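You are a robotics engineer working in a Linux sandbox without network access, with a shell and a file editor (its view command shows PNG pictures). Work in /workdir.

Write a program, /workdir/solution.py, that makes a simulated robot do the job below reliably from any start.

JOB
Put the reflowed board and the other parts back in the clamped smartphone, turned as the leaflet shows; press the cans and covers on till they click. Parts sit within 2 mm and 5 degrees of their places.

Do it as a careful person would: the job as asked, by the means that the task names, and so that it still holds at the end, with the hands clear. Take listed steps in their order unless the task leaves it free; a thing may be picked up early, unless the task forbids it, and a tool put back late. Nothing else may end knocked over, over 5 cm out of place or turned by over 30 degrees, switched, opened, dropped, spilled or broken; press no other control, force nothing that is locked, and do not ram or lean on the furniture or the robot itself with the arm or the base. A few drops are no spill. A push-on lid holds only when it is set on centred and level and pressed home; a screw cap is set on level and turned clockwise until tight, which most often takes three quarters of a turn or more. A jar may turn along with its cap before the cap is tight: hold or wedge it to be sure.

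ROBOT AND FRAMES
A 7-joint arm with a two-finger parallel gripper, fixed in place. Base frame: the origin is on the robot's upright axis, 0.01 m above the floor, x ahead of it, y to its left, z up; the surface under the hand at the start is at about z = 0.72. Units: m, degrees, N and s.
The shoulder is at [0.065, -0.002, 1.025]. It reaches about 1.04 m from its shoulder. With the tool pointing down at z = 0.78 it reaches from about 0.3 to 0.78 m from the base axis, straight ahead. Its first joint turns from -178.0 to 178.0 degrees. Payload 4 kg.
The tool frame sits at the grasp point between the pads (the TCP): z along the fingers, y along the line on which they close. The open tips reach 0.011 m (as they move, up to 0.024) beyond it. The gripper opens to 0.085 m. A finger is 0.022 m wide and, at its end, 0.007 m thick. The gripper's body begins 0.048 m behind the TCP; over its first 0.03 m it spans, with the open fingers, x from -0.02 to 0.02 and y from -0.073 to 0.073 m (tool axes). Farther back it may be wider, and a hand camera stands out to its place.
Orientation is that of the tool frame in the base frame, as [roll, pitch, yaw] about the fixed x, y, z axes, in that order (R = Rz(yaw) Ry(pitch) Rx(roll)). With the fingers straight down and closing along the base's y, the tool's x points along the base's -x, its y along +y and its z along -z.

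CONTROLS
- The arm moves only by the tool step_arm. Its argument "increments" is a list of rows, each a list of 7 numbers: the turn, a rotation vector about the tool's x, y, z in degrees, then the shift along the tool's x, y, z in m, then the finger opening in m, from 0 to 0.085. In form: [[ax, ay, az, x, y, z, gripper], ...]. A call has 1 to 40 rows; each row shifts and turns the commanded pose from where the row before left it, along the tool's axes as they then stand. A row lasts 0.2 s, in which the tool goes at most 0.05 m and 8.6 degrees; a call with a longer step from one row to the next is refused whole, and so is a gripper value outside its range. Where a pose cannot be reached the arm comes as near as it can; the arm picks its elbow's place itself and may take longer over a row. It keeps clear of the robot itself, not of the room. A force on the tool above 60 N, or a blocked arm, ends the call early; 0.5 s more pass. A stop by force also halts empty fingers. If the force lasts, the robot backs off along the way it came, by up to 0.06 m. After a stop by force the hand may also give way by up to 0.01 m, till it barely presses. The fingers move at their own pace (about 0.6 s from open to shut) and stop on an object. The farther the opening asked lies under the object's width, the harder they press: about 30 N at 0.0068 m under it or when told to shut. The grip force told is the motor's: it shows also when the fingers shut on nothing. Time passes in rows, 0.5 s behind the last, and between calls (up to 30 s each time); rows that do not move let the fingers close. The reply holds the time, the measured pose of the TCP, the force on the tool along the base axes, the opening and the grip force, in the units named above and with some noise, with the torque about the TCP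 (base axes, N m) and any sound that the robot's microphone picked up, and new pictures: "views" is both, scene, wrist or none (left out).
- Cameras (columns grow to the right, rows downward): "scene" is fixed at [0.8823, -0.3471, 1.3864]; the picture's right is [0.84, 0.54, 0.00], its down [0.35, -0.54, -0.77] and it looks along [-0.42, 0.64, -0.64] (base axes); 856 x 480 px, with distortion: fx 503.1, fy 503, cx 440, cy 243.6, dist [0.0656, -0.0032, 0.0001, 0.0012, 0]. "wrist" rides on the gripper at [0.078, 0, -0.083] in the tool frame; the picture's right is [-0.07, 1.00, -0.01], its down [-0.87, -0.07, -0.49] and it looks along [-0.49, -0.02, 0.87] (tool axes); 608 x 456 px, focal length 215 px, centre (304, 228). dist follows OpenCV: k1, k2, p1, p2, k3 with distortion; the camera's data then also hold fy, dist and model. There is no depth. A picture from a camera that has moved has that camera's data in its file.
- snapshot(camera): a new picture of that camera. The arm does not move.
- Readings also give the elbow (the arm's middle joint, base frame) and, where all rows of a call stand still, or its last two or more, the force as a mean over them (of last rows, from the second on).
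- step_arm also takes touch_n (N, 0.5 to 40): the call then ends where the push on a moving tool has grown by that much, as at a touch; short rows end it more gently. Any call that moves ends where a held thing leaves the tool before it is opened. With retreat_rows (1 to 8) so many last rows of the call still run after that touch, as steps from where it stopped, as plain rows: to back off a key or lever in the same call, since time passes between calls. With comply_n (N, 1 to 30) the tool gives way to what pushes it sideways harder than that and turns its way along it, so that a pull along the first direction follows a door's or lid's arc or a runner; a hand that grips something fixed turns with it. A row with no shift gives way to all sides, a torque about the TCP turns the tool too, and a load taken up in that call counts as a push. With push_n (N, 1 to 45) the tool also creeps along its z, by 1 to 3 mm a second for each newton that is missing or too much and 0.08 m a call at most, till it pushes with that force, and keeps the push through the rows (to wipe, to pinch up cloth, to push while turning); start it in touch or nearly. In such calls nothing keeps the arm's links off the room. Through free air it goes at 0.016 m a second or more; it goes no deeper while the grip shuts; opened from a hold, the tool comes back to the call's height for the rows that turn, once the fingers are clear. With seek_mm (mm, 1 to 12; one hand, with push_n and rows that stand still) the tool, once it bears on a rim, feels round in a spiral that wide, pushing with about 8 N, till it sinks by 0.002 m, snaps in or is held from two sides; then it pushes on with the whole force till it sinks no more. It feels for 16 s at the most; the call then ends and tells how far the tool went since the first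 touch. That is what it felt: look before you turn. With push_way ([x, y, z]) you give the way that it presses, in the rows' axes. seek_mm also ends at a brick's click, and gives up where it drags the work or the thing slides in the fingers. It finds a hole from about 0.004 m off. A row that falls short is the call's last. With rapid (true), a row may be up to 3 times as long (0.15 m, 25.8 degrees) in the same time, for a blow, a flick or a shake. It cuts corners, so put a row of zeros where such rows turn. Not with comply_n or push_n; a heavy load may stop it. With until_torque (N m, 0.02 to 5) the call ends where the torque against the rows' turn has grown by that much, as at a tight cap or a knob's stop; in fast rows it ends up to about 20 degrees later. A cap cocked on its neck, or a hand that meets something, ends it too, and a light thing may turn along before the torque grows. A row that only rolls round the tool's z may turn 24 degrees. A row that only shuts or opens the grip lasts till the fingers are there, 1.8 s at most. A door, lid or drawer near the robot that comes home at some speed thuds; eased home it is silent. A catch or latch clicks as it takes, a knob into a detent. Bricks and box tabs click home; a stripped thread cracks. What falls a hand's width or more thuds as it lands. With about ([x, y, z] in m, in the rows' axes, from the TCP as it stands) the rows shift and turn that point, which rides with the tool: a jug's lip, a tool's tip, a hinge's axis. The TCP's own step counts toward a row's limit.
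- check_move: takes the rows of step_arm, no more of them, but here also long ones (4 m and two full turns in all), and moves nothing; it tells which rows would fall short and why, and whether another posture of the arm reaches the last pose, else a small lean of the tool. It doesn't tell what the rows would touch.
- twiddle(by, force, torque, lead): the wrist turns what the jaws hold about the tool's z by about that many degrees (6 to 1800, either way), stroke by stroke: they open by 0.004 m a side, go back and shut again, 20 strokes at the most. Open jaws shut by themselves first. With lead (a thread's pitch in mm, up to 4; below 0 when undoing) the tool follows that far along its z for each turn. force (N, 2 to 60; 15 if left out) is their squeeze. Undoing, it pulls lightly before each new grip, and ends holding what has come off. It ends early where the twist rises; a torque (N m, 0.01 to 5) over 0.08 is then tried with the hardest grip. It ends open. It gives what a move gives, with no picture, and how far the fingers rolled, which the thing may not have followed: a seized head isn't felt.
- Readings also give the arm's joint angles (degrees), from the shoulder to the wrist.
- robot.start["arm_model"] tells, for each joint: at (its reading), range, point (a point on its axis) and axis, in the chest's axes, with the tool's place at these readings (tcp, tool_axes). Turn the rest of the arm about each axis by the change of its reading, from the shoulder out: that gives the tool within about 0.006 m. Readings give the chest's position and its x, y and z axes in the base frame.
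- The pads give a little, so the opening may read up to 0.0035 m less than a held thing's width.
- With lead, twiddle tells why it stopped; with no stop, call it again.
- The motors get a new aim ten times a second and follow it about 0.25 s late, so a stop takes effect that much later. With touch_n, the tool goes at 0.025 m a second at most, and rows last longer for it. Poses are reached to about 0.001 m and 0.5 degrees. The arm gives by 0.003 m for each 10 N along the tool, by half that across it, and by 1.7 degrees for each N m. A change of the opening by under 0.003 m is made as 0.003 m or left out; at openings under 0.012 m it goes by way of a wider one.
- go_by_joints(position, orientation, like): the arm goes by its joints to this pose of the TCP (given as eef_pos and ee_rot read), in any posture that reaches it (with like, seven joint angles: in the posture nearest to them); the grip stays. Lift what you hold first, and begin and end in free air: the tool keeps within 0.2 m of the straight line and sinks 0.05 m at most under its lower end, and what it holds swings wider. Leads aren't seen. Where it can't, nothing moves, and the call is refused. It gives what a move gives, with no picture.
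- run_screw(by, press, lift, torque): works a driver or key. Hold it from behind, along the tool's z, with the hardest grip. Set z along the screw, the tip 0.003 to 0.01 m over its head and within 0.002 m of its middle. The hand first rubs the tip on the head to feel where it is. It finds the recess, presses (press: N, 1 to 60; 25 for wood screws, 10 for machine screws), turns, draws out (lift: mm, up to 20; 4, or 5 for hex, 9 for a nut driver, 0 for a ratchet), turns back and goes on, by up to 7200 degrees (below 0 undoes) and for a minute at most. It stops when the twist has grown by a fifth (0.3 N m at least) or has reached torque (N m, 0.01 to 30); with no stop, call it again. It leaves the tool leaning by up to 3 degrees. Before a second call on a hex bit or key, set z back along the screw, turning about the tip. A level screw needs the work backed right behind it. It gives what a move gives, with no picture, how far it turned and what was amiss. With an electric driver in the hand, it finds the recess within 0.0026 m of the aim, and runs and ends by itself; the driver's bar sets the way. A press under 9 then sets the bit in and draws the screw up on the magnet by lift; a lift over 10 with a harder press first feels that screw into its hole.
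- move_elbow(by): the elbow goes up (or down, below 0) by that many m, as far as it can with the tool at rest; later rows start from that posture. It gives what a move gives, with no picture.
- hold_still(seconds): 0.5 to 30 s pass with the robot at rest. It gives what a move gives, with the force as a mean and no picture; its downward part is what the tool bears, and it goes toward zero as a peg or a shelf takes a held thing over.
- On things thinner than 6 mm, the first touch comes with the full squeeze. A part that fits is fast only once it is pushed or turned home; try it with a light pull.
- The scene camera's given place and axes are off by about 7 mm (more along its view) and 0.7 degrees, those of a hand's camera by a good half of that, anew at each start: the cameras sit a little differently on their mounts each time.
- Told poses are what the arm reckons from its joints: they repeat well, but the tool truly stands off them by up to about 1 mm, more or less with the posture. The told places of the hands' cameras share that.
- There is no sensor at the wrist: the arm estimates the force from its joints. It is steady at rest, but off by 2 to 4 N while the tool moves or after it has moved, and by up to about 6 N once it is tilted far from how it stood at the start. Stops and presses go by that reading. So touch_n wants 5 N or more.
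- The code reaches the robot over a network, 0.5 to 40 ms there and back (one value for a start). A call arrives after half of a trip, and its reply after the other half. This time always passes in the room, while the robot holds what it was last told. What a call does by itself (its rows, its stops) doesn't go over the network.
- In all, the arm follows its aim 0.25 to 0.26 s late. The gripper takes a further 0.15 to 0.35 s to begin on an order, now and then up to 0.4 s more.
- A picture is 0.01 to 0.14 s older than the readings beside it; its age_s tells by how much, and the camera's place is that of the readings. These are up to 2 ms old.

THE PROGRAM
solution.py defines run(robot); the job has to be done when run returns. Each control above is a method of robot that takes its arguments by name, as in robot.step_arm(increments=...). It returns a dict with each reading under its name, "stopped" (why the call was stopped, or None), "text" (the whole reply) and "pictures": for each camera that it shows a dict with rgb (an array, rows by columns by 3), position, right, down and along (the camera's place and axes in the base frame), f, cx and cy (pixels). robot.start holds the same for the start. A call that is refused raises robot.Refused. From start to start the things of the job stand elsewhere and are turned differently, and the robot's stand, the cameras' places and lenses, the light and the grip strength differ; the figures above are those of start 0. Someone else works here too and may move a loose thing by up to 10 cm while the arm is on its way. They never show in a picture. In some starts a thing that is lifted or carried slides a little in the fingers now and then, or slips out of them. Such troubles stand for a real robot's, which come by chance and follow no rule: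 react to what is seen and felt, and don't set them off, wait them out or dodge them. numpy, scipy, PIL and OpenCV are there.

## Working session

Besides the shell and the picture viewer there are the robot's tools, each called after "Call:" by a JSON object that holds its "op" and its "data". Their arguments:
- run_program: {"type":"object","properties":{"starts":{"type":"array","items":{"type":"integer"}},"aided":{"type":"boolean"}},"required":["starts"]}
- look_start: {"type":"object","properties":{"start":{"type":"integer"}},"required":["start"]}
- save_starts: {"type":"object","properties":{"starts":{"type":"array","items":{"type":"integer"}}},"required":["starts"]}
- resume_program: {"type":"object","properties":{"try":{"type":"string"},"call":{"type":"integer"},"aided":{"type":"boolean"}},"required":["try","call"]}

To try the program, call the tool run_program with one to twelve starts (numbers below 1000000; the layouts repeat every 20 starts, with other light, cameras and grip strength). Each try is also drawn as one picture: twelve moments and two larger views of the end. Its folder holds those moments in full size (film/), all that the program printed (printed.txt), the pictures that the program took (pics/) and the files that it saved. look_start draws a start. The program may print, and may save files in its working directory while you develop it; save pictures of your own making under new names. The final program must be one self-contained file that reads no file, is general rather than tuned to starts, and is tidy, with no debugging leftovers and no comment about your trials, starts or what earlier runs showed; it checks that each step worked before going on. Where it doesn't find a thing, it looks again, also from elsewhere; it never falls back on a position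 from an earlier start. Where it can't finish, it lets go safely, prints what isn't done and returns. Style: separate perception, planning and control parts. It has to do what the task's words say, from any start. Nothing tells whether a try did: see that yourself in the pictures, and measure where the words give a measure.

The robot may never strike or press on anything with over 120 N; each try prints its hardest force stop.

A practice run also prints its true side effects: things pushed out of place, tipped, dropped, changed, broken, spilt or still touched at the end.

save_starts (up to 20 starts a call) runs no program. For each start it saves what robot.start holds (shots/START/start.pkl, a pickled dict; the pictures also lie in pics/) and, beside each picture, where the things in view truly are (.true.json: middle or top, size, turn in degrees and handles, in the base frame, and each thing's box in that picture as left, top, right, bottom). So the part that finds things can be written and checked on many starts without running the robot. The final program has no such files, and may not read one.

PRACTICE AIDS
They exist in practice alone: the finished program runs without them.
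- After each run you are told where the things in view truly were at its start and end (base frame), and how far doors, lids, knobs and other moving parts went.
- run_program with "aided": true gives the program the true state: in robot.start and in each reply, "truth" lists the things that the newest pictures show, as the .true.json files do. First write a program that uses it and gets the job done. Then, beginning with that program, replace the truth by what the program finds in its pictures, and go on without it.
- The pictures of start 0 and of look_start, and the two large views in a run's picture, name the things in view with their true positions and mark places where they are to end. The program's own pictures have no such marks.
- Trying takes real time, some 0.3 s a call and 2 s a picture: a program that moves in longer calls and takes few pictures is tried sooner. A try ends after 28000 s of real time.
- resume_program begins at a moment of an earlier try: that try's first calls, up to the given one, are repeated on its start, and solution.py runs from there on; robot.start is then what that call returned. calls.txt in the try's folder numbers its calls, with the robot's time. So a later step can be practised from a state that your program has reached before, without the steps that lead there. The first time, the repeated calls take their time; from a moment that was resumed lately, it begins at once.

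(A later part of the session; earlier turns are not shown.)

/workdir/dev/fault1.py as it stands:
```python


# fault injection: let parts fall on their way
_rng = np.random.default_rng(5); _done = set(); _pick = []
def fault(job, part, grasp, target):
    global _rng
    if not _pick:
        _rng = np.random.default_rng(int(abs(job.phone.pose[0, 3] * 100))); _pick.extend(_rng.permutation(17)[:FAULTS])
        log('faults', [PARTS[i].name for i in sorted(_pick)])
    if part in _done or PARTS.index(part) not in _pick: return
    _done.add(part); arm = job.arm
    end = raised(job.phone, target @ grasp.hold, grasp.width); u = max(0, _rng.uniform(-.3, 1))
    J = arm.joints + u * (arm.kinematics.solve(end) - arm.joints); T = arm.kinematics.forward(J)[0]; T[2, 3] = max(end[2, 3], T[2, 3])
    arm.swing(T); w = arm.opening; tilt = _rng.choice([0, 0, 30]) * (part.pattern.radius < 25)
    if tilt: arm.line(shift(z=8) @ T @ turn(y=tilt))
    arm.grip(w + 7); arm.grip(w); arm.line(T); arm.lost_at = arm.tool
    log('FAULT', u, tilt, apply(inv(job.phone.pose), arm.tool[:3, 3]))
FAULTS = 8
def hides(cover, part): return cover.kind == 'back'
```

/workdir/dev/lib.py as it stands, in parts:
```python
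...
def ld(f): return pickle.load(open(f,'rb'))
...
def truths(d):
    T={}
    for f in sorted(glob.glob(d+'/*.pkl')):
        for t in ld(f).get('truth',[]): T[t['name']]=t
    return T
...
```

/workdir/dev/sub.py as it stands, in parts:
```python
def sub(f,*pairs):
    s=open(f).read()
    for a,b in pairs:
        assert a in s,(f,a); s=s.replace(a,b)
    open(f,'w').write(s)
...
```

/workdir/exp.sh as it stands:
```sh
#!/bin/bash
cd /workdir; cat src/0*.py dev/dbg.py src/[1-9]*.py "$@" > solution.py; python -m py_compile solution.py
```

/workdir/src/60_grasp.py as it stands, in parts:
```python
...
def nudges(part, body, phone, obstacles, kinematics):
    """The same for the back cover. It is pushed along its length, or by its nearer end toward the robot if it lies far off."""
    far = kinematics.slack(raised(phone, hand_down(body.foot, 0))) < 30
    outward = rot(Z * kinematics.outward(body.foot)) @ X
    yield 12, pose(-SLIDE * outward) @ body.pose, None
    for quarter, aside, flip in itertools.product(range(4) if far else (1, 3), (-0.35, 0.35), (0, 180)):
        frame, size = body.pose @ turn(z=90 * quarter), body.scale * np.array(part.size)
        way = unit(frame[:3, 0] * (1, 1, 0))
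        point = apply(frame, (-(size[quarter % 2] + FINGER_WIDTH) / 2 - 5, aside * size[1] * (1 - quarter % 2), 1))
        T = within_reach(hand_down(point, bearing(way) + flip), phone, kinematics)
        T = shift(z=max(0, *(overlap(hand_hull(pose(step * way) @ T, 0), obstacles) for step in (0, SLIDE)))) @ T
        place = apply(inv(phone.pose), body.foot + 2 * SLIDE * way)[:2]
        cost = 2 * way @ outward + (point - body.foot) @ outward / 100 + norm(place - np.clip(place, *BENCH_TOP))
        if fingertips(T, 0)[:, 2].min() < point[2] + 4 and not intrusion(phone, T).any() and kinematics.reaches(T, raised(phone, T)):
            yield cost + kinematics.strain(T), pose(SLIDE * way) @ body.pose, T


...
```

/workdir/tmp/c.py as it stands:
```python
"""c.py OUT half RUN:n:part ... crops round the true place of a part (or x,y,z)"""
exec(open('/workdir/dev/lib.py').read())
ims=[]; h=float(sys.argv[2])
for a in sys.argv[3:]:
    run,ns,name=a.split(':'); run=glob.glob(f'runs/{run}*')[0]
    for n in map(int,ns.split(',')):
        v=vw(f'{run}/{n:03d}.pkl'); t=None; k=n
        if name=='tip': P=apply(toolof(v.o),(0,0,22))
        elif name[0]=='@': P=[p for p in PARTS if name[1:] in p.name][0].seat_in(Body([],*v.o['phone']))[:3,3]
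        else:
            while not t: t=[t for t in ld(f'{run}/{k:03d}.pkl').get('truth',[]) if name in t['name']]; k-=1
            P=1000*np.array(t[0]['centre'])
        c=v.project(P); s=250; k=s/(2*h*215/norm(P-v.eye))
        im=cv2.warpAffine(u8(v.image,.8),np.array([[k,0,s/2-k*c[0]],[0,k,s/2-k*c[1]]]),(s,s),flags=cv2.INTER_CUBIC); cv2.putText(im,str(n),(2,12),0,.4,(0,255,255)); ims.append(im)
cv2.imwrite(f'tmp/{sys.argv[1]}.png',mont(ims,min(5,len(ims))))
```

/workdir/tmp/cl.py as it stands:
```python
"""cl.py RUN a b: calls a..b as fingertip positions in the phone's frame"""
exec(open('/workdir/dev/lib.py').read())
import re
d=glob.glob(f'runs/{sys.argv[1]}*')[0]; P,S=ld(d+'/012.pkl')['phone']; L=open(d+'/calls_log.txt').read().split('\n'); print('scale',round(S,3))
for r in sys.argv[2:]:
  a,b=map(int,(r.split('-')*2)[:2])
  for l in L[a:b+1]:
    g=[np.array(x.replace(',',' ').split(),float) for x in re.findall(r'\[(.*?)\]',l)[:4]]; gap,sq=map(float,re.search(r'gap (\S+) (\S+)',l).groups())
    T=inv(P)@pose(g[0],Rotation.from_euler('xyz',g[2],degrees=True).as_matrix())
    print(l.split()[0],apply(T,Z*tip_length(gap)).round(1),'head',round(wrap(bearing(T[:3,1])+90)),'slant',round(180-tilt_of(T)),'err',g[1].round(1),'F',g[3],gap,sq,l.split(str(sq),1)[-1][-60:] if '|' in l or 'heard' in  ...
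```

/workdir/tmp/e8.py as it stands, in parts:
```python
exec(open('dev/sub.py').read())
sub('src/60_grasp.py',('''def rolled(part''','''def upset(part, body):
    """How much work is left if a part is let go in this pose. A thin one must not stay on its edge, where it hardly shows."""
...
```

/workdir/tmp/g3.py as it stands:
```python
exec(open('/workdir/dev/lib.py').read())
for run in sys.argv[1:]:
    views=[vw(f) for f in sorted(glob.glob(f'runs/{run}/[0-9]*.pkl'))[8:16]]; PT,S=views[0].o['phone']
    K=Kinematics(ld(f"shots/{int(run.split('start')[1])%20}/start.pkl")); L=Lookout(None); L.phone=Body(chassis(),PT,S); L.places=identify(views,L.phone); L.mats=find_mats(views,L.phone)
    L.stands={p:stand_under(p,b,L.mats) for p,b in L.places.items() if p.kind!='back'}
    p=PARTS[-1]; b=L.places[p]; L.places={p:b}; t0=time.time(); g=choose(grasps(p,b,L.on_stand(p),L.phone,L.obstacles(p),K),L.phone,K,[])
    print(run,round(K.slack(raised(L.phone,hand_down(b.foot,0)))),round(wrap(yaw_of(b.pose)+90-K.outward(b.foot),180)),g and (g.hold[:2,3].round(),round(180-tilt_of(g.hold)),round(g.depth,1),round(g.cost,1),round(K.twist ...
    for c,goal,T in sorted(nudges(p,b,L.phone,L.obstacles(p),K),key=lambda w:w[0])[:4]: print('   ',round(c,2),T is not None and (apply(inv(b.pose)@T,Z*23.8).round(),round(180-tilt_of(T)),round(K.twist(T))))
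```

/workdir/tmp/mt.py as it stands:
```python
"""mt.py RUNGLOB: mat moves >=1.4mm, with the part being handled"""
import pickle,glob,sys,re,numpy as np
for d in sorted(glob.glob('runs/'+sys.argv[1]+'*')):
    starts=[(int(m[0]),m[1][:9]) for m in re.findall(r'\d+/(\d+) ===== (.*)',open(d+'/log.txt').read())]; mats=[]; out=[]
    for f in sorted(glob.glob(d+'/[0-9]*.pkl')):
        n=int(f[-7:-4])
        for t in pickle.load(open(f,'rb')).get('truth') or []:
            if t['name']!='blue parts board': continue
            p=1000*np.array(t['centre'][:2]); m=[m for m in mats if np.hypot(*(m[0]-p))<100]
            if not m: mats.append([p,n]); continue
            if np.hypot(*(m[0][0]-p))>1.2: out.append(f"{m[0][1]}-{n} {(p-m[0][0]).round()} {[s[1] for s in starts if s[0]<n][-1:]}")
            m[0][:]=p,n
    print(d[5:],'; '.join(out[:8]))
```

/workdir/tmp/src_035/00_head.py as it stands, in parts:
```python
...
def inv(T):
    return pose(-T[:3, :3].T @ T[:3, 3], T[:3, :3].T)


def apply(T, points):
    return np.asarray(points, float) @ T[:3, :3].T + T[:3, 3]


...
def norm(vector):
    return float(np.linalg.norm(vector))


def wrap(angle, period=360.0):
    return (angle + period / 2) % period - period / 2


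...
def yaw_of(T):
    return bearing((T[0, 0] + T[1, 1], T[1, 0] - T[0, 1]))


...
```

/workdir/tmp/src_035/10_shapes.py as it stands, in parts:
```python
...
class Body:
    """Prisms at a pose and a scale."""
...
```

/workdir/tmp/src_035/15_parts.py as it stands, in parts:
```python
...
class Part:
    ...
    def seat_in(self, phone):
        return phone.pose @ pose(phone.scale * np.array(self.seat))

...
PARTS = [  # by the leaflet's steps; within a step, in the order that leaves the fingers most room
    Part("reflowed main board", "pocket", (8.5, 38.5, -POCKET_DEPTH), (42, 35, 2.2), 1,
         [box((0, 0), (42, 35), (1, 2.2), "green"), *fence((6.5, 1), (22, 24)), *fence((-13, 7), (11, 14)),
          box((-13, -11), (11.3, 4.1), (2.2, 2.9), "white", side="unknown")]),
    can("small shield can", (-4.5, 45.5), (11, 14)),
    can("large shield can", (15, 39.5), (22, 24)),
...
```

```bash
cd /workdir && export OMP_NUM_THREADS=1; for s in 96 56; do python dev/st.py 037_start$s back 2>&1 | cut -c1-600; grep -h " shove \| grasp \|TROUBLE\| press \|stopped in" runs/037_start$s/log.txt | cut -c1-120; done; n=$(grep -m1 "stopped in" runs/037_start56/log.txt | cut -d/ -f1); python tmp/cl.py 037_start56 $((n-5))-$((n+1)) | cut -c1-120; n=$(grep -m1 " shove " runs/037_start96/log.txt | cut -d/ -f1); python tmp/cl.py 037_start96 $((n-10))-$((n)) | cut -c1-120; python tmp/c.py k107 130 "037_start96:17,19,21:back" 037_start56:19,21:back
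```

```text
96 BACK COVER #19 @346,11,-29 t3 q1.0 see4 shove0.1,24|#21 @323,1,-29 t3 q1.0 see4 grasp(d5.9)
82/17 shove 0.489 19.743 [-21.91 -12.04 0.02]
118/19 shove 0.0636 24.419 [-21.48 -12.78 0.02]
124/21 grasp [-0 31.09 20.5] 90 lean 18. depth 5.902 cost 5.668
172/26 press True -0.952 [-9.6 -5.5 29.4]
56 BACK COVER #19 @340,10,-29 t3 q1.0 see4 shove0.0,24|#21 @317,1,-29 t4 q0.9 see4 grasp(d5.9)
78/17 shove -0.0745 24.232 [-21.93 -12.01 0.04]
113/19 shove 0.0193 23.845 [-21.5 -12.76 0.04]
119/21 grasp [-0.01 31.11 20.51] 90 lean 18. depth 5.853 cost 5.894
171/26   ! heard: snap stopped in row 1: the force on the tool passed its limit at 60 N (the readings are from after the
171/26 press True -0.659 [-1.3 1.2 4.9]
scale 0.998
166 [0.3 0.7 5.1] head 90 slant 0 err [ 0.6  0.3 14.1] F [-3.7 -3.3 25.2] 0.0 27.9 
167 [0.3 0.7 5. ] head 90 slant 0 err [ 0.6  0.3 16.5] F [-5.2 -4.4 29.9] 0.0 28.0 
168 [0.3 0.7 5. ] head 90 slant 0 err [ 0.6  0.3 19. ] F [-6.3 -5.1 33.2] 0.0 28.5 
169 [0.3 0.7 5. ] head 90 slant 0 err [ 0.6  0.3 21.5] F [-8.1 -6.3 38.1] 0.0 27.9 
170 [0.3 0.7 4.9] head 90 slant 0 err [ 0.6  0.3 23.9] F [-8.9 -6.8 41.1] 0.0 27.9 
171 [0.1 0.6 4.3] head 90 slant 0 err [ 0.5  0.3 25.8] F [-1.3  1.2  4.9] 0.0 27.9  after the stop); the commanded pose 
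172 [-0.3  1.4 14.8] head 90 slant 0 err [ 0.2  0.9 -0.2] F [-0.6  1.1  1.5] 0.0 30.5 
scale 0.994
72 [374.9  88.3 -22.3] head 30 slant 22 err [ 0.1  0.2 -0.4] F [-0.3  0.6  0.2] 0.0 31.2 
73 [374.8  88.2 -24.5] head 30 slant 22 err [-0.1  0.1 -0. ] F [-1.   0.4  1.1] 0.0 31.1 
74 [375.   88.5 -25. ] head 30 slant 22 err [0.2 0.2 2.1] F [-2.2  0.2  3.3] 0.0 31.6 
75 [374.9  88.4 -24.9] head 30 slant 22 err [-0.1 -0.  -0.6] F [-0.4  0.4  1.3] 0.0 31.8 
76 [372.   87.6 -23.3] head 30 slant 22 err [0.3 0.6 1. ] F [-0.9  0.3 -0.4] 0.0 31.2 
77 [369.8  85.4 -24.9] head 30 slant 22 err [ 0.3 -0.3 -0.6] F [-0.8  0.7 -0.5] 0.0 31.3 
78 [366.5  84.3 -24.4] head 30 slant 22 err [ 0.1  0.4 -0.1] F [ 0.2  0.5 -0.7] 0.0 31.5 
79 [364.3  82.4 -24.5] head 30 slant 22 err [ 0.2 -0.2 -0.2] F [0.5 0.1 0.2] 0.0 31.9 
80 [361.6  81.5 -24.7] head 30 slant 22 err [ 0.7  0.2 -0.4] F [ 1.5  0.4 -0.1] 0.0 31.2 
81 [360.5  79.3 -24.3] head 30 slant 22 err [ 1.4 -1.4 -0. ] F [ 2.3 -1.3  0.2] 0.0 31.1 
82 [357.8  78.4 -23.6] head 30 slant 22 err [ 1.7 -1.   0.7] F [ 1.4 -0.4  0.3] 0.0 28.8 
```

View /workdir/tmp/k107.png

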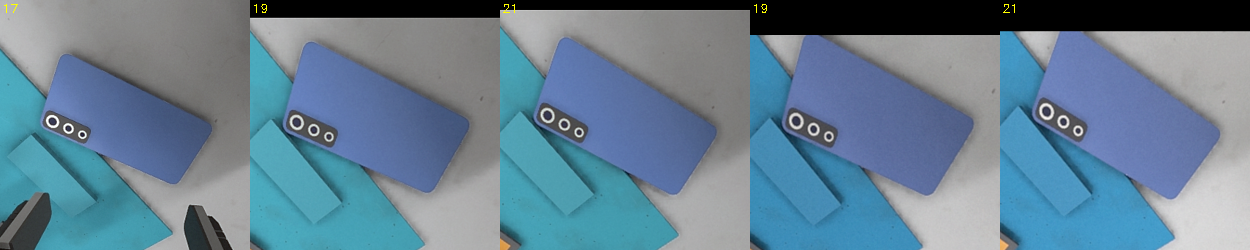

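```bash
cd /workdir && export OMP_NUM_THREADS=1; python - <<'E'
exec(open('dev/sub.py').read())
sub('src/60_grasp.py',('(point - body.foot) @ outward / 100 +','aside * frame[:3, 1] @ outward * 6 +'),
('itertools.product(range(4) if far else (1, 3), (-0.35, 0.35), (0, 180)):','itertools.product([(1, 0), (3, 0)] + int(far) * [(0, -0.35), (0, 0.35), (2, -0.35), (2, 0.35)], (0, 180)):'),
('for quarter, aside, flip in','for (quarter, aside), flip in'),
('aside * size[1] * (1 - quarter % 2), 1))','aside * size[1], 1))'))
E
python tmp/g3.py 035_start96
cat > dev/fin.py <<'E'
"""fin.py GLOB: true final offsets of all parts (aided runs), relative to the measured phone"""
exec(open('/workdir/dev/lib.py').read())
rows=collections.defaultdict(list)
for d in sorted(glob.glob('runs/'+sys.argv[1])):
    T=truths(d); P=Body([],*ld(d+'/012.pkl')['phone'])
    for p in PARTS:
        t=T[p.name]; S=p.seat_in(P); c=np.append(1000*np.array(t['centre'][:2]),1000*t['foot_top_z'][0])
        r=np.r_[apply(inv(S),c),wrap(t['yaw']-yaw_of(S),360/p.symmetry)*(p.symmetry<9),t.get('tilt')]
        if norm(r[:2])>1.6 or abs(r[3])>3.5 or r[4]>3: print('!',d,p.name,r.round(1))
        if norm(r[:2])<5: rows[p].append(r)
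for p,r in rows.items(): r=np.array(r); print(f'{p.name[:12]:12} mean',r.mean(0).round(1),'sd',r.std(0).round(1),'max',abs(r).max(0).round(1))
E
python dev/fin.py '03[45]_*'
```

```text
035_start96 -41 69 None 0.8
    -1.96 (array([ 49., -49.,   6.]), 15, 164)
    -1.08 (array([49., 49.,  5.]), 22, -22)
    -0.64 (array([-0., 86.,  4.]), 16, 62)
    -0.47 (array([49., 49.,  5.]), 22, 158)
! runs/034_start77 card tray [ 148.5 -138.8  -12.4    2.9    0. ]
! runs/034_start77 back cover [ 246.8 -147.7  -28.   -82.1    6. ]
! runs/035_start81 card tray [ 1.6 -0.1 -0.2  0.1  0. ]Traceback (most recent call last):
  File "/workdir/dev/fin.py", line 7, in <module>
    t=T[p.name]; S=p.seat_in(P); c=np.append(1000*np.array(t['centre'][:2]),1000*t['foot_top_z'][0])
      ~^^^^^^^^
KeyError: 'back cover'
```

```bash
cd /workdir && export OMP_NUM_THREADS=1; sed -i 's/        t=T\[p.name\]; S/        if p.name not in T: print("no truth",d,p.name); continue\n        t=T[p.name]; S/' dev/fin.py; python dev/fin.py '03[45]_*'; ls runs/035_start9*/ | grep -c pkl; for s in 84 86 87 91 93; do ls runs/035_start$s/*.pkl | wc -l; done; df -h . | tail -1
```

```text
! runs/034_start77 card tray [ 148.5 -138.8  -12.4    2.9    0. ]
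! runs/034_start77 back cover [ 246.8 -147.7  -28.   -82.1    6. ]
! runs/035_start81 card tray [ 1.6 -0.1 -0.2  0.1  0. ]
no truth runs/035_start91 back cover
! runs/035_start93 card tray [ 1.3 -1.1 -1.6 -0.5  0. ]
! runs/035_start95 coin motor [-0.9  1.4  0.2 -0.   0. ]
reflowed mai mean [-0.  -0.4 -0.   0.   0. ] sd [0.5 0.5 0.4 0.3 0. ] max [1.  1.1 0.7 0.5 0. ]
small shield mean [-0.1 -0.4 -0.1  0.1  0. ] sd [0.5 0.5 0.3 0.5 0. ] max [1.  1.1 0.6 1.3 0. ]
large shield mean [-0.1 -0.4 -0.1  0.   0. ] sd [0.7 0.5 0.3 0.4 0. ] max [1.1 1.3 0.6 0.8 0. ]
wide camera  mean [-0.1 -0.  -0.   0.1  0. ] sd [0.6 0.5 0.4 0.7 0. ] max [1.  1.  0.7 1.7 0. ]
macro camera mean [-0.1 -0.2 -0.   0.4  0. ] sd [0.5 0.3 0.4 1.1 0. ] max [1.  0.9 0.7 2.7 0. ]
main camera  mean [ 0.1 -0.3 -0.   0.1  0. ] sd [0.6 0.4 0.4 0.3 0. ] max [1.5 1.2 0.7 0.9 0. ]
selfie camer mean [-0.3 -0.2 -0.  -0.2  0. ] sd [0.6 0.4 0.4 0.7 0. ] max [1.4 1.1 0.7 2.  0. ]
earpiece     mean [-0.3 -0.  -0.   0.1  0. ] sd [0.6 0.5 0.4 0.6 0. ] max [1.5 1.1 0.7 1.3 0. ]
port board   mean [ 0.   0.3 -0.  -0.1  0. ] sd [0.4 0.5 0.4 0.3 0. ] max [0.7 1.  0.7 0.7 0. ]
audio jack   mean [ 0.  -0.2 -0.  -0.2  0. ] sd [0.5 0.4 0.4 0.6 0. ] max [1.1 1.2 0.7 1.9 0. ]
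coin motor   mean [-0.   0.4 -0.   0.   0. ] sd [0.6 0.5 0.4 0.  0. ] max [0.9 1.4 0.7 0.  0. ]
loudspeaker  mean [-0.1 -0.  -0.1  0.1  0. ] sd [0.4 0.5 0.4 0.3 0. ] max [0.9 0.9 0.7 0.7 0. ]
phone batter mean [-0.1 -0.1 -0.  -0.1  0. ] sd [0.5 0.4 0.4 0.2 0. ] max [1.1 1.2 0.7 0.5 0. ]
lower cover  mean [0.1 0.1 0.2 0.1 0. ] sd [0.5 0.4 0.4 0.8 0. ] max [0.9 1.1 0.9 3.  0. ]
board cover  mean [-0.1 -0.1  0.1 -0.2  0. ] sd [0.6 0.4 0.4 0.5 0. ] max [1.3 1.1 0.8 1.3 0. ]
card tray    mean [ 0.6 -0.  -1.   0.1  0. ] sd [0.6 0.5 0.5 0.3 0. ] max [1.6 1.1 1.8 0.9 0. ]
back cover   mean [-0.2 -0.   0.1  0.1  0. ] sd [0.5 0.5 0.4 0.3 0. ] max [1.1 1.  0.9 0.5 0. ]
801
138
126
170
126
126
/dev/vda        252G  9.6G   72G  12% /
```

```bash
cd /workdir && ./exp.sh dev/fault1.py
```

```text
(no output)
```

Call:
{"op": "run_program", "data": {"starts": [70,76,79,85], "aided": true}}

```text
start 70: the program ran to its end; ended at 2970 s after 2133 calls; force stops 0; side effects: none; picture: runs/038_start70/film.png
truly, at the start (base frame, m): reflowed main board middle [0.682, 0.223, 0.75], turned 53.0 degrees; main camera middle [0.611, 0.219, 0.751], turned -95.0 degrees; wide camera middle [0.623, 0.273, 0.751], turned -95.0 degrees; macro camera middle [0.634, 0.324, 0.751], turned -110.0 degrees; selfie camera middle [0.645, 0.378, 0.75], turned 74.0 degrees; earpiece middle [0.588, 0.392, 0.75], turned 90.0 degrees; coin motor middle [0.577, 0.337, 0.75], turned -102.0 degrees; audio jack middle [0.566, 0.285, 0.75], turned -16.0 degrees; loudspeaker middle [0.559, 0.238, 0.75], turned -108.0 degrees; port board middle [0.488, 0.253, 0.75], turned -93.0 degrees; phone battery middle [0.702, -0.108, 0.75], turned -98.0 degrees; card tray middle [0.516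, -0.085, 0.749], turned -94.0 degrees; large shield can middle [0.69, 0.285, 0.747], turned 83.0 degrees; small shield can middle [0.704, 0.348, 0.747], turned -13.0 degrees; board cover middle [0.599, -0.101, 0.747], turned 97.0 degrees; lower cover middle [0.509, 0.349, 0.747], turned 84.0 degrees
truly, at the end (base frame, m): main camera middle [0.67, 0.101, 0.766], turned -90.0 degrees; wide camera middle [0.655, 0.101, 0.766], turned -90.0 degrees; macro camera middle [0.641, 0.101, 0.765], turned -90.0 degrees; selfie camera middle [0.674, 0.077, 0.765], turned 0.0 degrees; earpiece middle [0.674, 0.059, 0.765], turned 90.0 degrees; audio jack middle [0.546, 0.106, 0.765], turned -90.0 degrees; loudspeaker middle [0.547, 0.055, 0.765], turned -90.0 degrees; port board middle [0.482, 0.254, 0.748], turned -97.0 degrees; phone battery middle [0.593, 0.078, 0.765], turned -90.0 degrees; card tray middle [0.646, 0.055, 0.761], turned -90.0 degrees; board cover middle [0.648, 0.069, 0.766], turned 90.0 degrees; lower cover middle [0.547, 0.083, 0.766], turned 90.0 degrees; back cover middle [0.628, -0.313, 0.741], turned 102.0 degrees; blue parts board middle [0.616, -0.158, 0.741], turned -94.0 degrees; leaflet middle [0.884, 0.04, 0.87], turned -91.0 degrees; blue parts board middle [0.593, 0.307, 0.741], turned -102.0 degrees
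Not done: the port board is not fitted, because it is nowhere to be seen.
Not done: the coin motor is not fitted, because the fingers did not get hold of it.
Not done: the back cover is not fitted, because the port board is missing under it.

start 76: the program ran to its end; ended at 3383 s after 2865 calls; force stops 0; side effects: none; picture: runs/038_start76/film.png
truly, at the start (base frame, m): reflowed main board middle [0.47, 0.444, 0.749], turned -63.0 degrees; main camera middle [0.426, 0.401, 0.75], turned 151.0 degrees; wide camera middle [0.397, 0.446, 0.75], turned 129.0 degrees; macro camera middle [0.371, 0.482, 0.75], turned 100.0 degrees; selfie camera middle [0.343, 0.524, 0.749], turned 140.0 degrees; earpiece middle [0.298, 0.494, 0.749], turned -47.0 degrees; coin motor middle [0.327, 0.453, 0.749], turned -55.0 degrees; audio jack middle [0.355, 0.415, 0.749], turned -172.0 degrees; loudspeaker middle [0.381, 0.372, 0.749], turned -64.0 degrees; port board middle [0.329, 0.342, 0.749], turned 151.0 degrees; phone battery middle [0.729, 0.281, 0.749], turned 148.0 degrees; card tray middle [0.61, 0.145, 0.748], turned 147.0 degrees; large shield can middle [0.435, 0.498, 0.747], turned 131.0 degrees; small shield can middle [0.399, 0.549, 0.747], turned -153.0 degrees; board cover middle [0.665, 0.204, 0.746], turned -33.0 degrees; lower cover middle [0.276, 0.412, 0.746], turned -49.0 degrees
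truly, at the end (base frame, m): main camera middle [0.576, 0.378, 0.764], turned 137.0 degrees; wide camera middle [0.566, 0.367, 0.764], turned 47.0 degrees; macro camera middle [0.557, 0.358, 0.763], turned -43.0 degrees; selfie camera middle [0.594, 0.365, 0.763], turned 137.0 degrees; earpiece middle [0.607, 0.354, 0.763], turned 137.0 degrees; audio jack middle [0.413, 0.295, 0.736], turned -40.0 degrees; loudspeaker middle [0.528, 0.263, 0.763], turned -43.0 degrees; port board middle [0.48, 0.424, 0.746], turned -101.0 degrees; phone battery middle [0.543, 0.31, 0.765], turned -43.0 degrees; card tray middle [0.592, 0.332, 0.759], turned -43.0 degrees; board cover middle [0.584, 0.342, 0.764], turned -44.0 degrees; lower cover middle [0.51, 0.281, 0.764], turned -43.0 degrees; back cover middle [0.827, 0.093, 0.741], turned -14.0 degrees; blue parts board middle [0.719, 0.187, 0.74], turned -39.0 degrees; leaflet middle [0.747, 0.504, 0.871], turned -43.0 degrees; blue parts board middle [0.359, 0.442, 0.74], turned -56.0 degrees
Not done: the coin motor is not fitted, because the fingers did not get hold of it.
Not done: the phone battery is not fitted, because it does not settle on its seat.
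Not done: the back cover is not fitted, because the coin motor is missing under it.

start 79: the program ran to its end; ended at 2323 s after 1733 calls; force stops 1, the hardest at 60 N; side effects: none; picture: runs/038_start79/film.png
truly, at the start (base frame, m): reflowed main board middle [0.382, 0.548, 0.754], turned -43.0 degrees; main camera middle [0.313, 0.518, 0.756], turned 0.0 degrees; wide camera middle [0.357, 0.489, 0.756], turned -51.0 degrees; macro camera middle [0.271, 0.553, 0.755], turned 136.0 degrees; earpiece middle [0.195, 0.536, 0.755], turned 118.0 degrees; coin motor middle [0.235, 0.505, 0.755], turned -36.0 degrees; audio jack middle [0.278, 0.474, 0.755], turned 50.0 degrees; loudspeaker middle [0.324, 0.438, 0.755], turned -43.0 degrees; port board middle [0.272, 0.387, 0.755], turned 138.0 degrees; phone battery middle [0.651, 0.355, 0.755], turned 141.0 degrees; card tray middle [0.496, 0.247, 0.754], turned 103.0 degrees; large shield can middle [0.329, 0.588, 0.752], turned 150.0 degrees; small shield can middle [0.275, 0.627, 0.752], turned -122.0 degrees; board cover middle [0.572, 0.288, 0.752], turned 129.0 degrees; lower cover middle [0.196, 0.447, 0.752], turned -25.0 degrees; back cover middle [0.671, 0.212, 0.751], turned 119.0 degrees
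truly, at the end (base frame, m): reflowed main board middle [0.502, 0.421, 0.77], turned -38.0 degrees; main camera middle [0.492, 0.457, 0.771], turned -39.0 degrees; wide camera middle [0.482, 0.446, 0.771], turned -130.0 degrees; macro camera middle [0.474, 0.435, 0.77], turned 140.0 degrees; selfie camera middle [0.513, 0.446, 0.77], turned -40.0 degrees; earpiece middle [0.527, 0.433, 0.77], turned 140.0 degrees; audio jack middle [0.409, 0.364, 0.77], turned -40.0 degrees; loudspeaker middle [0.448, 0.332, 0.77], turned -40.0 degrees; phone battery middle [0.461, 0.383, 0.77], turned -40.0 degrees; card tray middle [0.558, 0.372, 0.74], turned -40.0 degrees; large shield can middle [0.508, 0.417, 0.772], turned 142.0 degrees; small shield can middle [0.496, 0.435, 0.773], turned 142.0 degrees; board cover middle [0.534, 0.396, 0.756], turned 140.0 degrees; lower cover middle [0.427, 0.35, 0.771], turned -40.0 degrees; back cover middle [0.671, 0.212, 0.751], turned 119.0 degrees; blue parts board middle [0.623, 0.258, 0.746], turned -52.0 degrees
Not done: the board cover is not fitted, because it is nowhere to be seen.
Not done: the back cover is not fitted, because the board cover is missing under it.

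start 85: the program ran to its end; ended at 4529 s after 3102 calls; force stops 0; side effects: none; picture: runs/038_start85/film.png
truly, at the start (base frame, m): reflowed main board middle [0.544, 0.504, 0.751], turned 170.0 degrees; main camera middle [0.516, 0.455, 0.753], turned -59.0 degrees; wide camera middle [0.478, 0.487, 0.752], turned -34.0 degrees; audio jack middle [0.443, 0.447, 0.752], turned 45.0 degrees; loudspeaker middle [0.484, 0.417, 0.752], turned 147.0 degrees; port board middle [0.432, 0.374, 0.751], turned -179.0 degrees; phone battery middle [0.788, 0.184, 0.752], turned 104.0 degrees; card tray middle [0.616, 0.159, 0.75], turned -72.0 degrees; large shield can middle [0.498, 0.547, 0.749], turned -39.0 degrees; small shield can middle [0.453, 0.586, 0.749], turned -136.0 degrees; board cover middle [0.697, 0.166, 0.749], turned 101.0 degrees; lower cover middle [0.368, 0.428, 0.749], turned 143.0 degrees; back cover middle [0.796, 0.013, 0.744], turned 89.0 degrees; blue parts board middle [0.437, 0.477, 0.743], turned -41.0 degrees
truly, at the end (base frame, m): reflowed main board middle [0.644, 0.343, 0.765], turned -47.0 degrees; main camera middle [0.517, 0.5, 0.745], turned 46.0 degrees; wide camera middle [0.627, 0.369, 0.766], turned -48.0 degrees; macro camera middle [0.618, 0.361, 0.766], turned -46.0 degrees; selfie camera middle [0.655, 0.365, 0.765], turned -137.0 degrees; earpiece middle [0.667, 0.353, 0.765], turned 134.0 degrees; loudspeaker middle [0.584, 0.27, 0.765], turned -47.0 degrees; phone battery middle [0.601, 0.314, 0.765], turned -47.0 degrees; card tray middle [0.68, 0.302, 0.738], turned -46.0 degrees; large shield can middle [0.649, 0.339, 0.766], turned -47.0 degrees; small shield can middle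 [0.46, 0.492, 0.743], turned -27.0 degrees; board cover middle [0.706, 0.315, 0.738], turned 134.0 degrees; lower cover middle [0.567, 0.288, 0.767], turned 133.0 degrees; back cover middle [0.796, 0.011, 0.744], turned 89.0 degrees; blue parts board middle [0.724, 0.119, 0.743], turned -78.0 degrees; leaflet middle [0.867, 0.451, 0.87], turned -49.0 degrees
Not done: the small shield can is not fitted, because the fingers did not get hold of it.
Not done: the main camera is not fitted, because something is in the way of the fingers.
Not done: the audio jack is not fitted, because it is nowhere to be seen.
Not done: the board cover is not fitted, because it is nowhere to be seen.
Not done: the card tray is not fitted, because it slipped out of the fingers.
Not done: the back cover is not fitted, because the small shield can is missing under it.
```

```bash
cd /workdir && export OMP_NUM_THREADS=1; st(){ python dev/st.py 038_start$1 "$2" 2>&1 | cut -c1-${3:-900}; }; st 70 port; st 70 coin; st 76 coin; st 76 battery; st 79 "board cover"; st 79 tray
```

```text
70 PORT BOARD #111 @-166,-120,-24 t66 25x !it is nowhere to be se
70 COIN MOTOR #194 @-11,-54,-1 t180 14x q0.5 see176 err96 pinch0>5(t85,d9.5) tch-0.2 gap-1.8 !nohold|#214 q0.5 see90 err45 pinch0>5(t85,d9.5) tch-0.2 gap-3.5 !nohold|#216 q0.4 see90 err43 shove0.2,25|#236 6x q0.6 see88 err42 pinch0>5(t85,d9.5) tch-0.3 gap-1.8 !nohold|#240 q0.5 see90 err42 pinch0>5(t85,d9.5) tch-0.3 gap-3.0 !nohold|#258 14x q0.6 see178 err96 pinch0>5(t85,d9.5) tch-0.3 gap-3.0 !nohold|#278 q0.4 see92 err48 shove0.4,25|#282 13x q0.6 see176 err77 shove0.9,25|#320 10x q0.6 see179 err96 drag0|#358 5x q0.6 see90 err51 pinch0>5(t85,d9.5) tch-0.4 gap-1.5 !nohold|#378 6x q0.6 see91 err40 drag0
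76 COIN MOTOR #104 @-15,-52,0 t174 q0.8 see175 pinch68>12(t100,d1.1) tch-0.5 gap-3.3 !nohold|#106 @-14,-53,0 t180 q0.6 see178 pinch68>12(t100,d1.1) tch-0.3 gap-2.5 !nohold|#108 q0.6 see178 drag0|#110 @-15,-54,-1 t171 6x q0.8 see178 drag0|#134 @-14,-54,-1 t170 12x q0.7 see174 pinch68>10(t102,d3.6) tch11.5|#162 @-7,-33,-1 t0 q0.4 see175 err139 pinch68>10(t102,d3.6) tch-0.3 gap11.8 !nohold|#164 q0.5 see177 err138 pinch0>68(t112,d3.6) tch-0.5 gap-1.4 !slip|#166 q0.4 see178 err134 drag0|#186 6x q0.6 see176 err63 pinch0>0(t90,d6.0) tch1.4 gap-3.6 !nohold|#188 q0.6 see86 err56 pinch55>55(t90,d4.4) tch-0.4 gap-3.6 !nohold|#190 q0.6 see87 err50 drag0
76 PHONE BATTERY #216 @0,-14,-1 t4 q0.9 see4 drag0 drag0 drag0 drag0 !it does not settle on|#226 @0,-13,-1 t4 q0.9 see3 drag0 drag0 drag0 drag0 !it does not settle on|#236 @0,-14,-1 t4 q0.9 see4 drag0 drag0 drag0 drag0 !it does not settle on|#246 @0,-13,-1 t4 q0.9 see3 drag0 drag0 drag0 drag0 !it does not settle on|#256 @0,-14,-1 t4 q0.8 see3 drag0 drag0 drag0 drag0 !it does not settle on|#266 q0.8 see3 drag0 drag0 drag0 drag0 !it does not settle on|#276 @0,-13,-1 t4 q1.0 see3 drag0 drag0 drag0 drag0 !it does not settle on|#286 q0.9 see3 drag0 drag0 drag0 drag0 !it does not settle on|#296 @0,-14,-1 t4 q0.9 see2 drag0 drag0 drag0 drag0 !it does not settle on|#306 @0,-13,-1 t4 q0.9 see3 drag0 drag0 drag0 drag0 !it does not settle on|#316 @0,-14,-1 t4 q0.9 see3 drag0 drag0 drag0 drag0 !it does not settle on
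79 BOARD COVER #156 @50,37,-29 t38 25x !it is nowhere to be se
79 CARD TRAY #219 @93,-62,-25 t178 q0.7 see176 pinch55>55(t180,d1.9) tch0.1 gap-2.2 !nohold|#221 @93,-60,-25 t178 q0.8 see175 pinch55>55(t180,d1.9) tch-1.3|#223 @153,80,-17 t178 q0.7 see177 pinch68>42(t70,d1.9) tch-0.6 tch3.5|#225 @154,74,-16 t1 q0.7 see3 pinch40>40(t0,d2.8) tch-0.5|#227 @107,-89,-16 t0 q0.9 see4 grasp(d7.4) !it is not flush in its|#234 @78,36,-29 t1 q0.8 see2 pinch40>40(t0,d2.7) tch-0.5 gap-2.8 !nohold|#236 @77,37,-29 t1 q0.9 see2 pinch40>40(t0,d2.7) tch0.7 gap-2.2 !nohold|#238 q0.8 see2 drag0|#240 @75,59,-29 t1 q0.8 see2 pinch40>40(t0,d2.8) tch-0.4|#242 @108,-91,-16 t0 q0.8 see3 grasp(d7.4)
```

```bash
cd /workdir && export OMP_NUM_THREADS=1; st(){ python dev/st.py 038_start$1 "$2" 2>&1 | cut -c1-${3:-900}; }; st 85 small; st 85 "main camera"; st 85 audio; st 85 "board cover"; st 85 tray
```

```text
85 SMALL SHIELD CAN #31 @? 13x q0.5 see166 err63 pinch14>0(t180,d3.4) tch-0.4 gap-2.7 !nohold|#61 q0.4 see168 pinch55>55(t180,d1.7) tch-0.2|#63 @-182,78,-15 t180 q0.8 see177 pinch68>42(t70,d1.7) tch1.4 gap-2.7 !nohold|#65 q0.9 see177 pinch68>42(t70,d1.7) tch1.2 gap-4.3 !nohold|#67 q0.8 see177 shove0.7,25|#69 @-179,57,-23 t180 q0.9 see170 drag0|#71 @-189,45,-23 t180 q0.9 see174 shove2.0,25|#73 q0.7 see177 shove0.1,25|#75 @-165,43,-23 t180 q0.9 see177 shove-0.1,25|#77 @-187,39,-23 t180 q0.8 see177 shove-0.3,25|#79 @-210,32,-23 t180 q0.8 see176 shove1.4,24
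85 MAIN CAMERA #114 @-176,78,-15 t90 q0.8 see89 shove0.7,25|#116 @-162,71,-24 t180 q0.9 see178 drag0|#120 q0.9 see178 drag0|#122 @-162,70,-24 t180 q0.8 see177 drag0|#126 @-162,71,-24 t180 q0.9 see178 drag0|#130 q0.9 see177 drag0|#132 @-166,67,-23 t180 q0.9 see178 drag0|#134 @-180,56,-23 t180 q0.9 see177 pinch55>26(t99,d5.6) tch6.6 !way|#136 q0.9 see177 pinch55>26(t99,d5.6) tch6.5 !way|#138 q0.9 see176 shove0.0,25|#140 @-199,53,-23 t180 q0.9 see175 pinch55>26(t99,d5.6) tch6.6 !way
85 AUDIO JACK #205 @-136,-19,-29 t180 q0.8 see178 pinch0>68(t112,d4.0) tch-0.2|#207 @-214,67,-15 t180 q0.7 see175 pinch68>17(t95,d4.0)|#231 @-224,54,-15 t90 26x q0.4 see1 err179 drag0|#273 26x q0.4 see91 err170 pinch1>68(t22,d3.9) tch-0.5 gap-2.4 !nohold|#345 26x q0.3 see98 err348 !it is nowhere to be se
85 BOARD COVER #430 @54,42,-29 t39 25x !it is nowhere to be se
85 CARD TRAY #494 @96,38,-30 t1 q0.9 see3 grasp(d4.1) tch-0.5 !slip|#501 @50,37,-23 t9 27x q1.0 see8 pinch68>42(t70,d1.7) tch-0.7 gap-2.5 !nohold|#561 q0.6 see10 drag0|#583 29x q1.0 see8 drag0|#647 30x q0.9 see8 drag0|#719 7x q1.0 see9 drag0|#721 @50,60,-23 t9 q1.1 see9 drag0|#723 @46,72,-23 t11 q1.0 see10 drag0|#725 @56,67,-24 t9 q1.0 see8 drag0|#727 @68,60,-27 t1 q1.0 see4 grasp(d3.7) tch-0.8 !slip|#734 @57,36,-29 t20 q0.8 see21 drag0
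```

```bash
cd /workdir && export OMP_NUM_THREADS=1; python tmp/mt.py '038_start85' | cut -c1-300; awk '/===== small/{f=1} f' runs/038_start85/log.txt | grep -v earlier | grep "FAULT\|pinch\|touched\|gripped\| mat " | head -16 | cut -c1-130; python tmp/c.py k108 40 "038_start85:59,61,63,69:small" "038_start85:114,116,134:main cam" "038_start85:430:board cover" 038_start70:110,111:port 038_start70:194:coin 038_start76:103,104,110:coin "038_start79:156:board cover"
```

```text
038_start85 66-83 [-4. -1.] ['large shi']; 127-139 [-34.   8.] ['main came']
109/25 gripped [-0.16 -0.22 0.11 -0.1 0.1 0.06] -0.51 20.1
116/25 FAULT 0.178 30 [-244.21 74.8 38.9]
148/39 mat [0.14 0.08 0]
148/39 mat [0.09 -0.1 0]
188/59 pinch 14.149 -21.233 to 0 -12.249 tilt 165.851 180. depth 3.418
199/59 touched -0.4 [1.3 -1.5 1]
203/59 gripped [0.2 0.09 -0.15 -0.12 -0.1 -0.07] -2.703 18.2
211/61 pinch 55. -20.716 to 55. -14.625 tilt 180. 180. depth 1.744
225/61 touched -0.247 [-1.8 0.3 2.7]
229/61 gripped [-0.11 0.65 0.09 0.19 -0 -0.06] -0.103 18.5
257/63 pinch 68. 77.952 to 42. 106.01 tilt 180. 70. depth 1.744
269/63 touched 1.421 [-1.6 -0.6 4.6]
274/63 gripped [1.72 1.07 -0.08 -0.01 -0.1 -0.16] -2.71 0.1
286/65 pinch 68. -13.615 to 42. -100.891 tilt 180. 70. depth 1.744
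299/65 touched 1.194 [1.8 -1.1 3.6]
304/65 gripped [1.44 -0.71 0.12 -0.08 -0.3 -0.13] -4.303 0.2
```

View /workdir/tmp/k108.png

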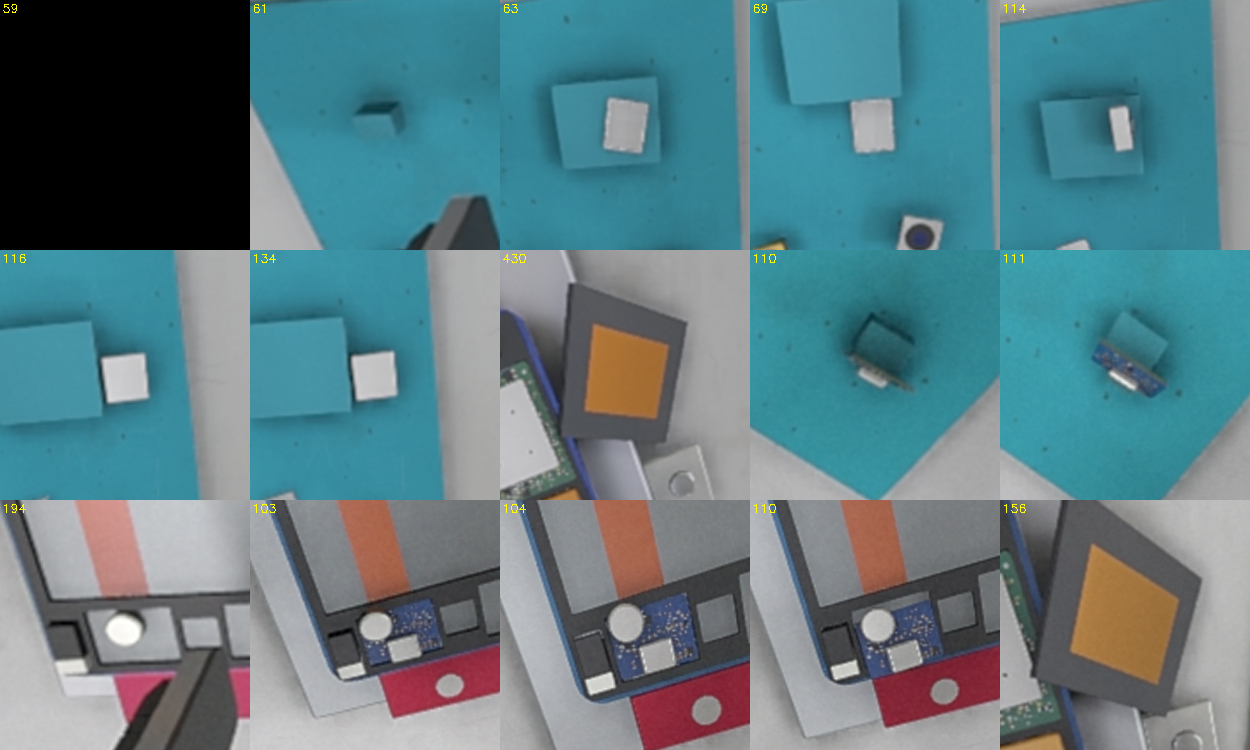

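```bash
cd /workdir
cat src/22_search.py; cat tmp/sr.py | cut -c1-260
```

```text
# =============================================================================================
# Perception: searching a picture for a thing
# =============================================================================================

def from_above(bodies, points):
    """Height and paint of what lies uppermost at each point."""
    origin = np.append(points[:, :2].mean(0), 1e6)
    rays = unit(points - origin)
    depth, paint, _ = cast(bodies, origin, rays)
    return origin[2] + depth * rays[:, 2], paint


def scattered(points, count):
    """Numbers of that many points which lie far apart."""
    chosen, distance = [], np.linalg.norm(points - points.mean(0), axis=1) + 1e3
    for _ in range(min(count, len(points))):
        chosen.append(distance.argmax())
        distance = np.minimum(distance, np.linalg.norm(points - points[chosen[-1]], axis=1))
    return chosen


class Pattern:
    """How a thing looks from above: some points in each of its paints, and some on its edges."""

    def __init__(self, prisms, symmetry, lie=np.eye(4)):
        self.lie, body = lie, [Body(prisms, lie)]
        self.radius = np.linalg.norm(body[0].points[:, :2], axis=1).max()
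        self.step = float(np.clip(self.radius / 18, 0.6, 2.0))
        turns = int(np.ceil(2 * np.pi * self.radius / (2.5 * self.step) / symmetry))
        self.yaws = np.arange(turns) * 360 / symmetry / turns

        side = np.arange(-self.radius, self.radius, self.step / 3)
        grid = np.dstack(np.meshgrid(side, side, 0)).reshape(-1, 3)
        heights, paints = from_above(body, grid)
        self.level = np.median(heights[paints != UNKNOWN])
        self.patches = {}
        for paint in set(paints) - {UNKNOWN}:
            depth = cv2.distanceTransform((paints == paint).reshape(len(side), -1).astype(np.uint8), cv2.DIST_L2, 3).ravel()
            if depth.max() > 3.5 and paint != PAINT["lens"]:
                inner = grid[depth > min(0.45 * depth.max(), 6)]
                self.patches[paint] = inner[scattered(inner, 16)]

        points, tangents = map(np.vstack, zip(*[prism.rim(self.step) for prism in prisms]))
        points, normals = apply(lie, points) * (1, 1, 0), np.cross(tangents @ lie[:3, :3].T, Z)
        paints = [from_above(body, points + way * normals)[1] for way in (-1.4 * self.step, -0.05, 0.05, 1.4 * self.step)]
        clean = np.flatnonzero((paints[0] == paints[1]) & (paints[1] != paints[2]) & (paints[2] == paints[3]))
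        clean = clean[scattered(points[clean], 40)]
        self.points, self.facings = points[clean], np.degrees(np.arctan2(normals[clean, 1], normals[clean, 0]))
        self.ring = np.insert(disc((0, 0), 2 * self.radius + 8, (0, 0), "unknown").outline, 2, 0, 1)


class Chart:
    """A view redrawn from straight above, true to scale at one height."""

    def __init__(self, view, centre, radius, step):
        self.side = step * np.arange(-int(radius / step), int(radius / step) + 1)
        pixels = view.project(centre + np.dstack(np.meshgrid(self.side, self.side, 0))).astype(np.float32)
        self.seen = cv2.erode(cv2.remap(view.clear, pixels / 4, None, cv2.INTER_NEAREST), np.ones((3, 3)))
        blur = max(0.1, 0.4 * step * view.focal[0] / max(view.eye[2] - centre[2], 50))
        image = cv2.remap(cv2.GaussianBlur(view.image, (0, 0), blur), pixels, None, cv2.INTER_LINEAR)
        sharpened = 1.7 * image - 0.7 * cv2.GaussianBlur(image, (0, 0), 2.5)  # colours bleed into small things
        self.tones = tones(np.stack([image, sharpened]))
        gx, gy = (cv2.Sobel(np.sqrt(np.maximum(image, 0) + 10), -1, *order, scale=1 / 8) for order in ((1, 0), (0, 1)))
        straight, slanted = (gx * gx - gy * gy).sum(2), (2 * gx * gy).sum(2)
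        self.edges = []
        for angle in np.arange(8) * np.pi / 4:
            strength = np.sqrt(np.maximum(straight * float(np.cos(angle)) + slanted * float(np.sin(angle))
                                          - 0.5 * np.hypot(straight, slanted), 0))
            self.edges.append(cv2.dilate(self.seen * strength / (strength + 0.4), np.ones((3, 3))))


@dataclass
class Sighting:
    score: float
    pose: np.ndarray
    view: View


def sight(view, pattern, centre, radius, scales, count=3, taken=()):
    """The likeliest poses of a thing whose foot is near the centre, and at its height.

    Places that lie in line with one of the taken bodies are left out.
    """
    top = np.add(centre, Z * pattern.level * np.mean(scales))
    border = int((pattern.radius + 4) * max(scales) / pattern.step) + 2
    chart = Chart(view, top, radius + (border + 1) * pattern.step, pattern.step)
    paints = {paint: chart.seen * likeness(chart.tones, COLOURS[paint]).max(0) for paint in pattern.patches}
    side = chart.side[border:-border]

    def mean_at(maps, points):
        total = np.zeros((len(side),) * 2, np.float32)
        for values, (column, row, _) in zip(maps, border + np.rint(points / pattern.step).astype(int)):
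            total += values[row:row + len(side), column:column + len(side)]
        return total / len(points)

    best, yaws = np.zeros((2, len(side), len(side)), np.float32)
    for yaw, scale in itertools.product(pattern.yaws, scales):
        R = scale * rot(-Z * yaw)
        score = mean_at([chart.edges[i] for i in np.rint((pattern.facings + yaw) / 22.5).astype(int) % 8], pattern.points @ R)
        colour = np.prod([mean_at(itertools.repeat(paints[paint]), points @ R) for paint, points in pattern.patches.items()], 0)
        score *= colour ** (1 / len(paints))
        if list(paints) == [BLACK]:  # unlike a shadow, a black thing ends on all sides
            score *= (1 - mean_at(itertools.repeat(paints[BLACK]), pattern.ring)) ** 3
        yaws[score > best] = yaw
        best = np.maximum(best, score)

    sightings, smooth = [], cv2.GaussianBlur(best, (0, 0), 0.8)
    for body in taken:
        rays = body.points - view.eye
        points = (view.eye + rays * (top[2] - view.eye[2]) / rays[:, 2:] - centre)[:, :2]
        hull = cv2.convexHull(np.rint((points - side[0]) / pattern.step).astype(np.int32))
        cv2.fillConvexPoly(smooth, hull, 0)
        cv2.polylines(smooth, [hull], True, 0, int(4 / pattern.step))
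    for _ in range(count):
        column, row = cv2.minMaxLoc(smooth)[3]
        T = pose(np.add(centre, (side[column], side[row], 0)), rot(Z * yaws[row, column]))
        sightings.append(Sighting(float(best[row, column] * (smooth[row, column] > 0)), T @ pattern.lie, view))
        cv2.circle(smooth, (column, row), border // 2, 0, -1)
    return sightings


"""sr.py RUN [every]: replay the searches of a run; prints true/false fits with the 'earlier' test"""
exec(open('/workdir/dev/lib.py').read())
import re
d=glob.glob(f'runs/{sys.argv[1]}*')[0]; views=[vw(f) for f in sorted(glob.glob(f'{d}/[0-9]*.pkl'))[8:16]]; PT,S=views[0].o['phone']
L=Lookout(None); L.phone=Body(chassis(),PT,S); Q=list(views); L.look_near=lambda *a:Q.pop(0); L.first_views=[vw(f'{d}/{i:03d}.pkl') for i in range(1,9)]
for v in L.first_views: v.pose=v.told@views[0].o['mount']
L.survey(); out=[]; TR={}
def off_truth(part,body):
    t=TR.get(part.name); return norm(body.foot[:2]-1000*np.array(t['centre'][:2])) if t else 999
def log(*a):
    if 'earlier' in a[0]: E.append(a[1:])
cur=0; cnt=collections.Counter()
for l in open(d+'/log.txt'):
    if '=====' in l:
        part=[p for p in PARTS if p.name in l][0]; k=0
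        while PARTS[cur] is not part: p=PARTS[cur]; L.places[p]=Body(p.prisms,p.seat_in(L.phone),S); L.note_fitted(p); cur+=1
    if ' search ' in l:
        k+=1; cnt[part]+=k>1
        if k>1 and cnt[part]>12: continue
        n=int(l.split()[0].split('/')[1]); Q[:]=V=[vw(f'{d}/{i:03d}.pkl') for i in (n-1,n)]; TR.clear(); TR.update({t['name']:t for v in V for t in v.o.get('truth') or []})
        st=apply(toolof(V[1].o),(70,0,0)); E=[]; fit=L.search(part,st,part.patterns); t=TR.get(part.name)
        out.append(dict(run=d[5:],n=n,part=part.name,E=E,q=fit and fit.quality,err=fit and off_truth(part,fit.body),at=fit and apply(inv(PT),fit.body.foot).round(),tilt=fit and round(tilt_of(fit.body.pose)),ttilt=t and t.get('tilt'),dist=t and norm(1000*np.arr
pickle.dump(out,open(f'tmp/sr_{d[5:]}.pk','wb'))
```

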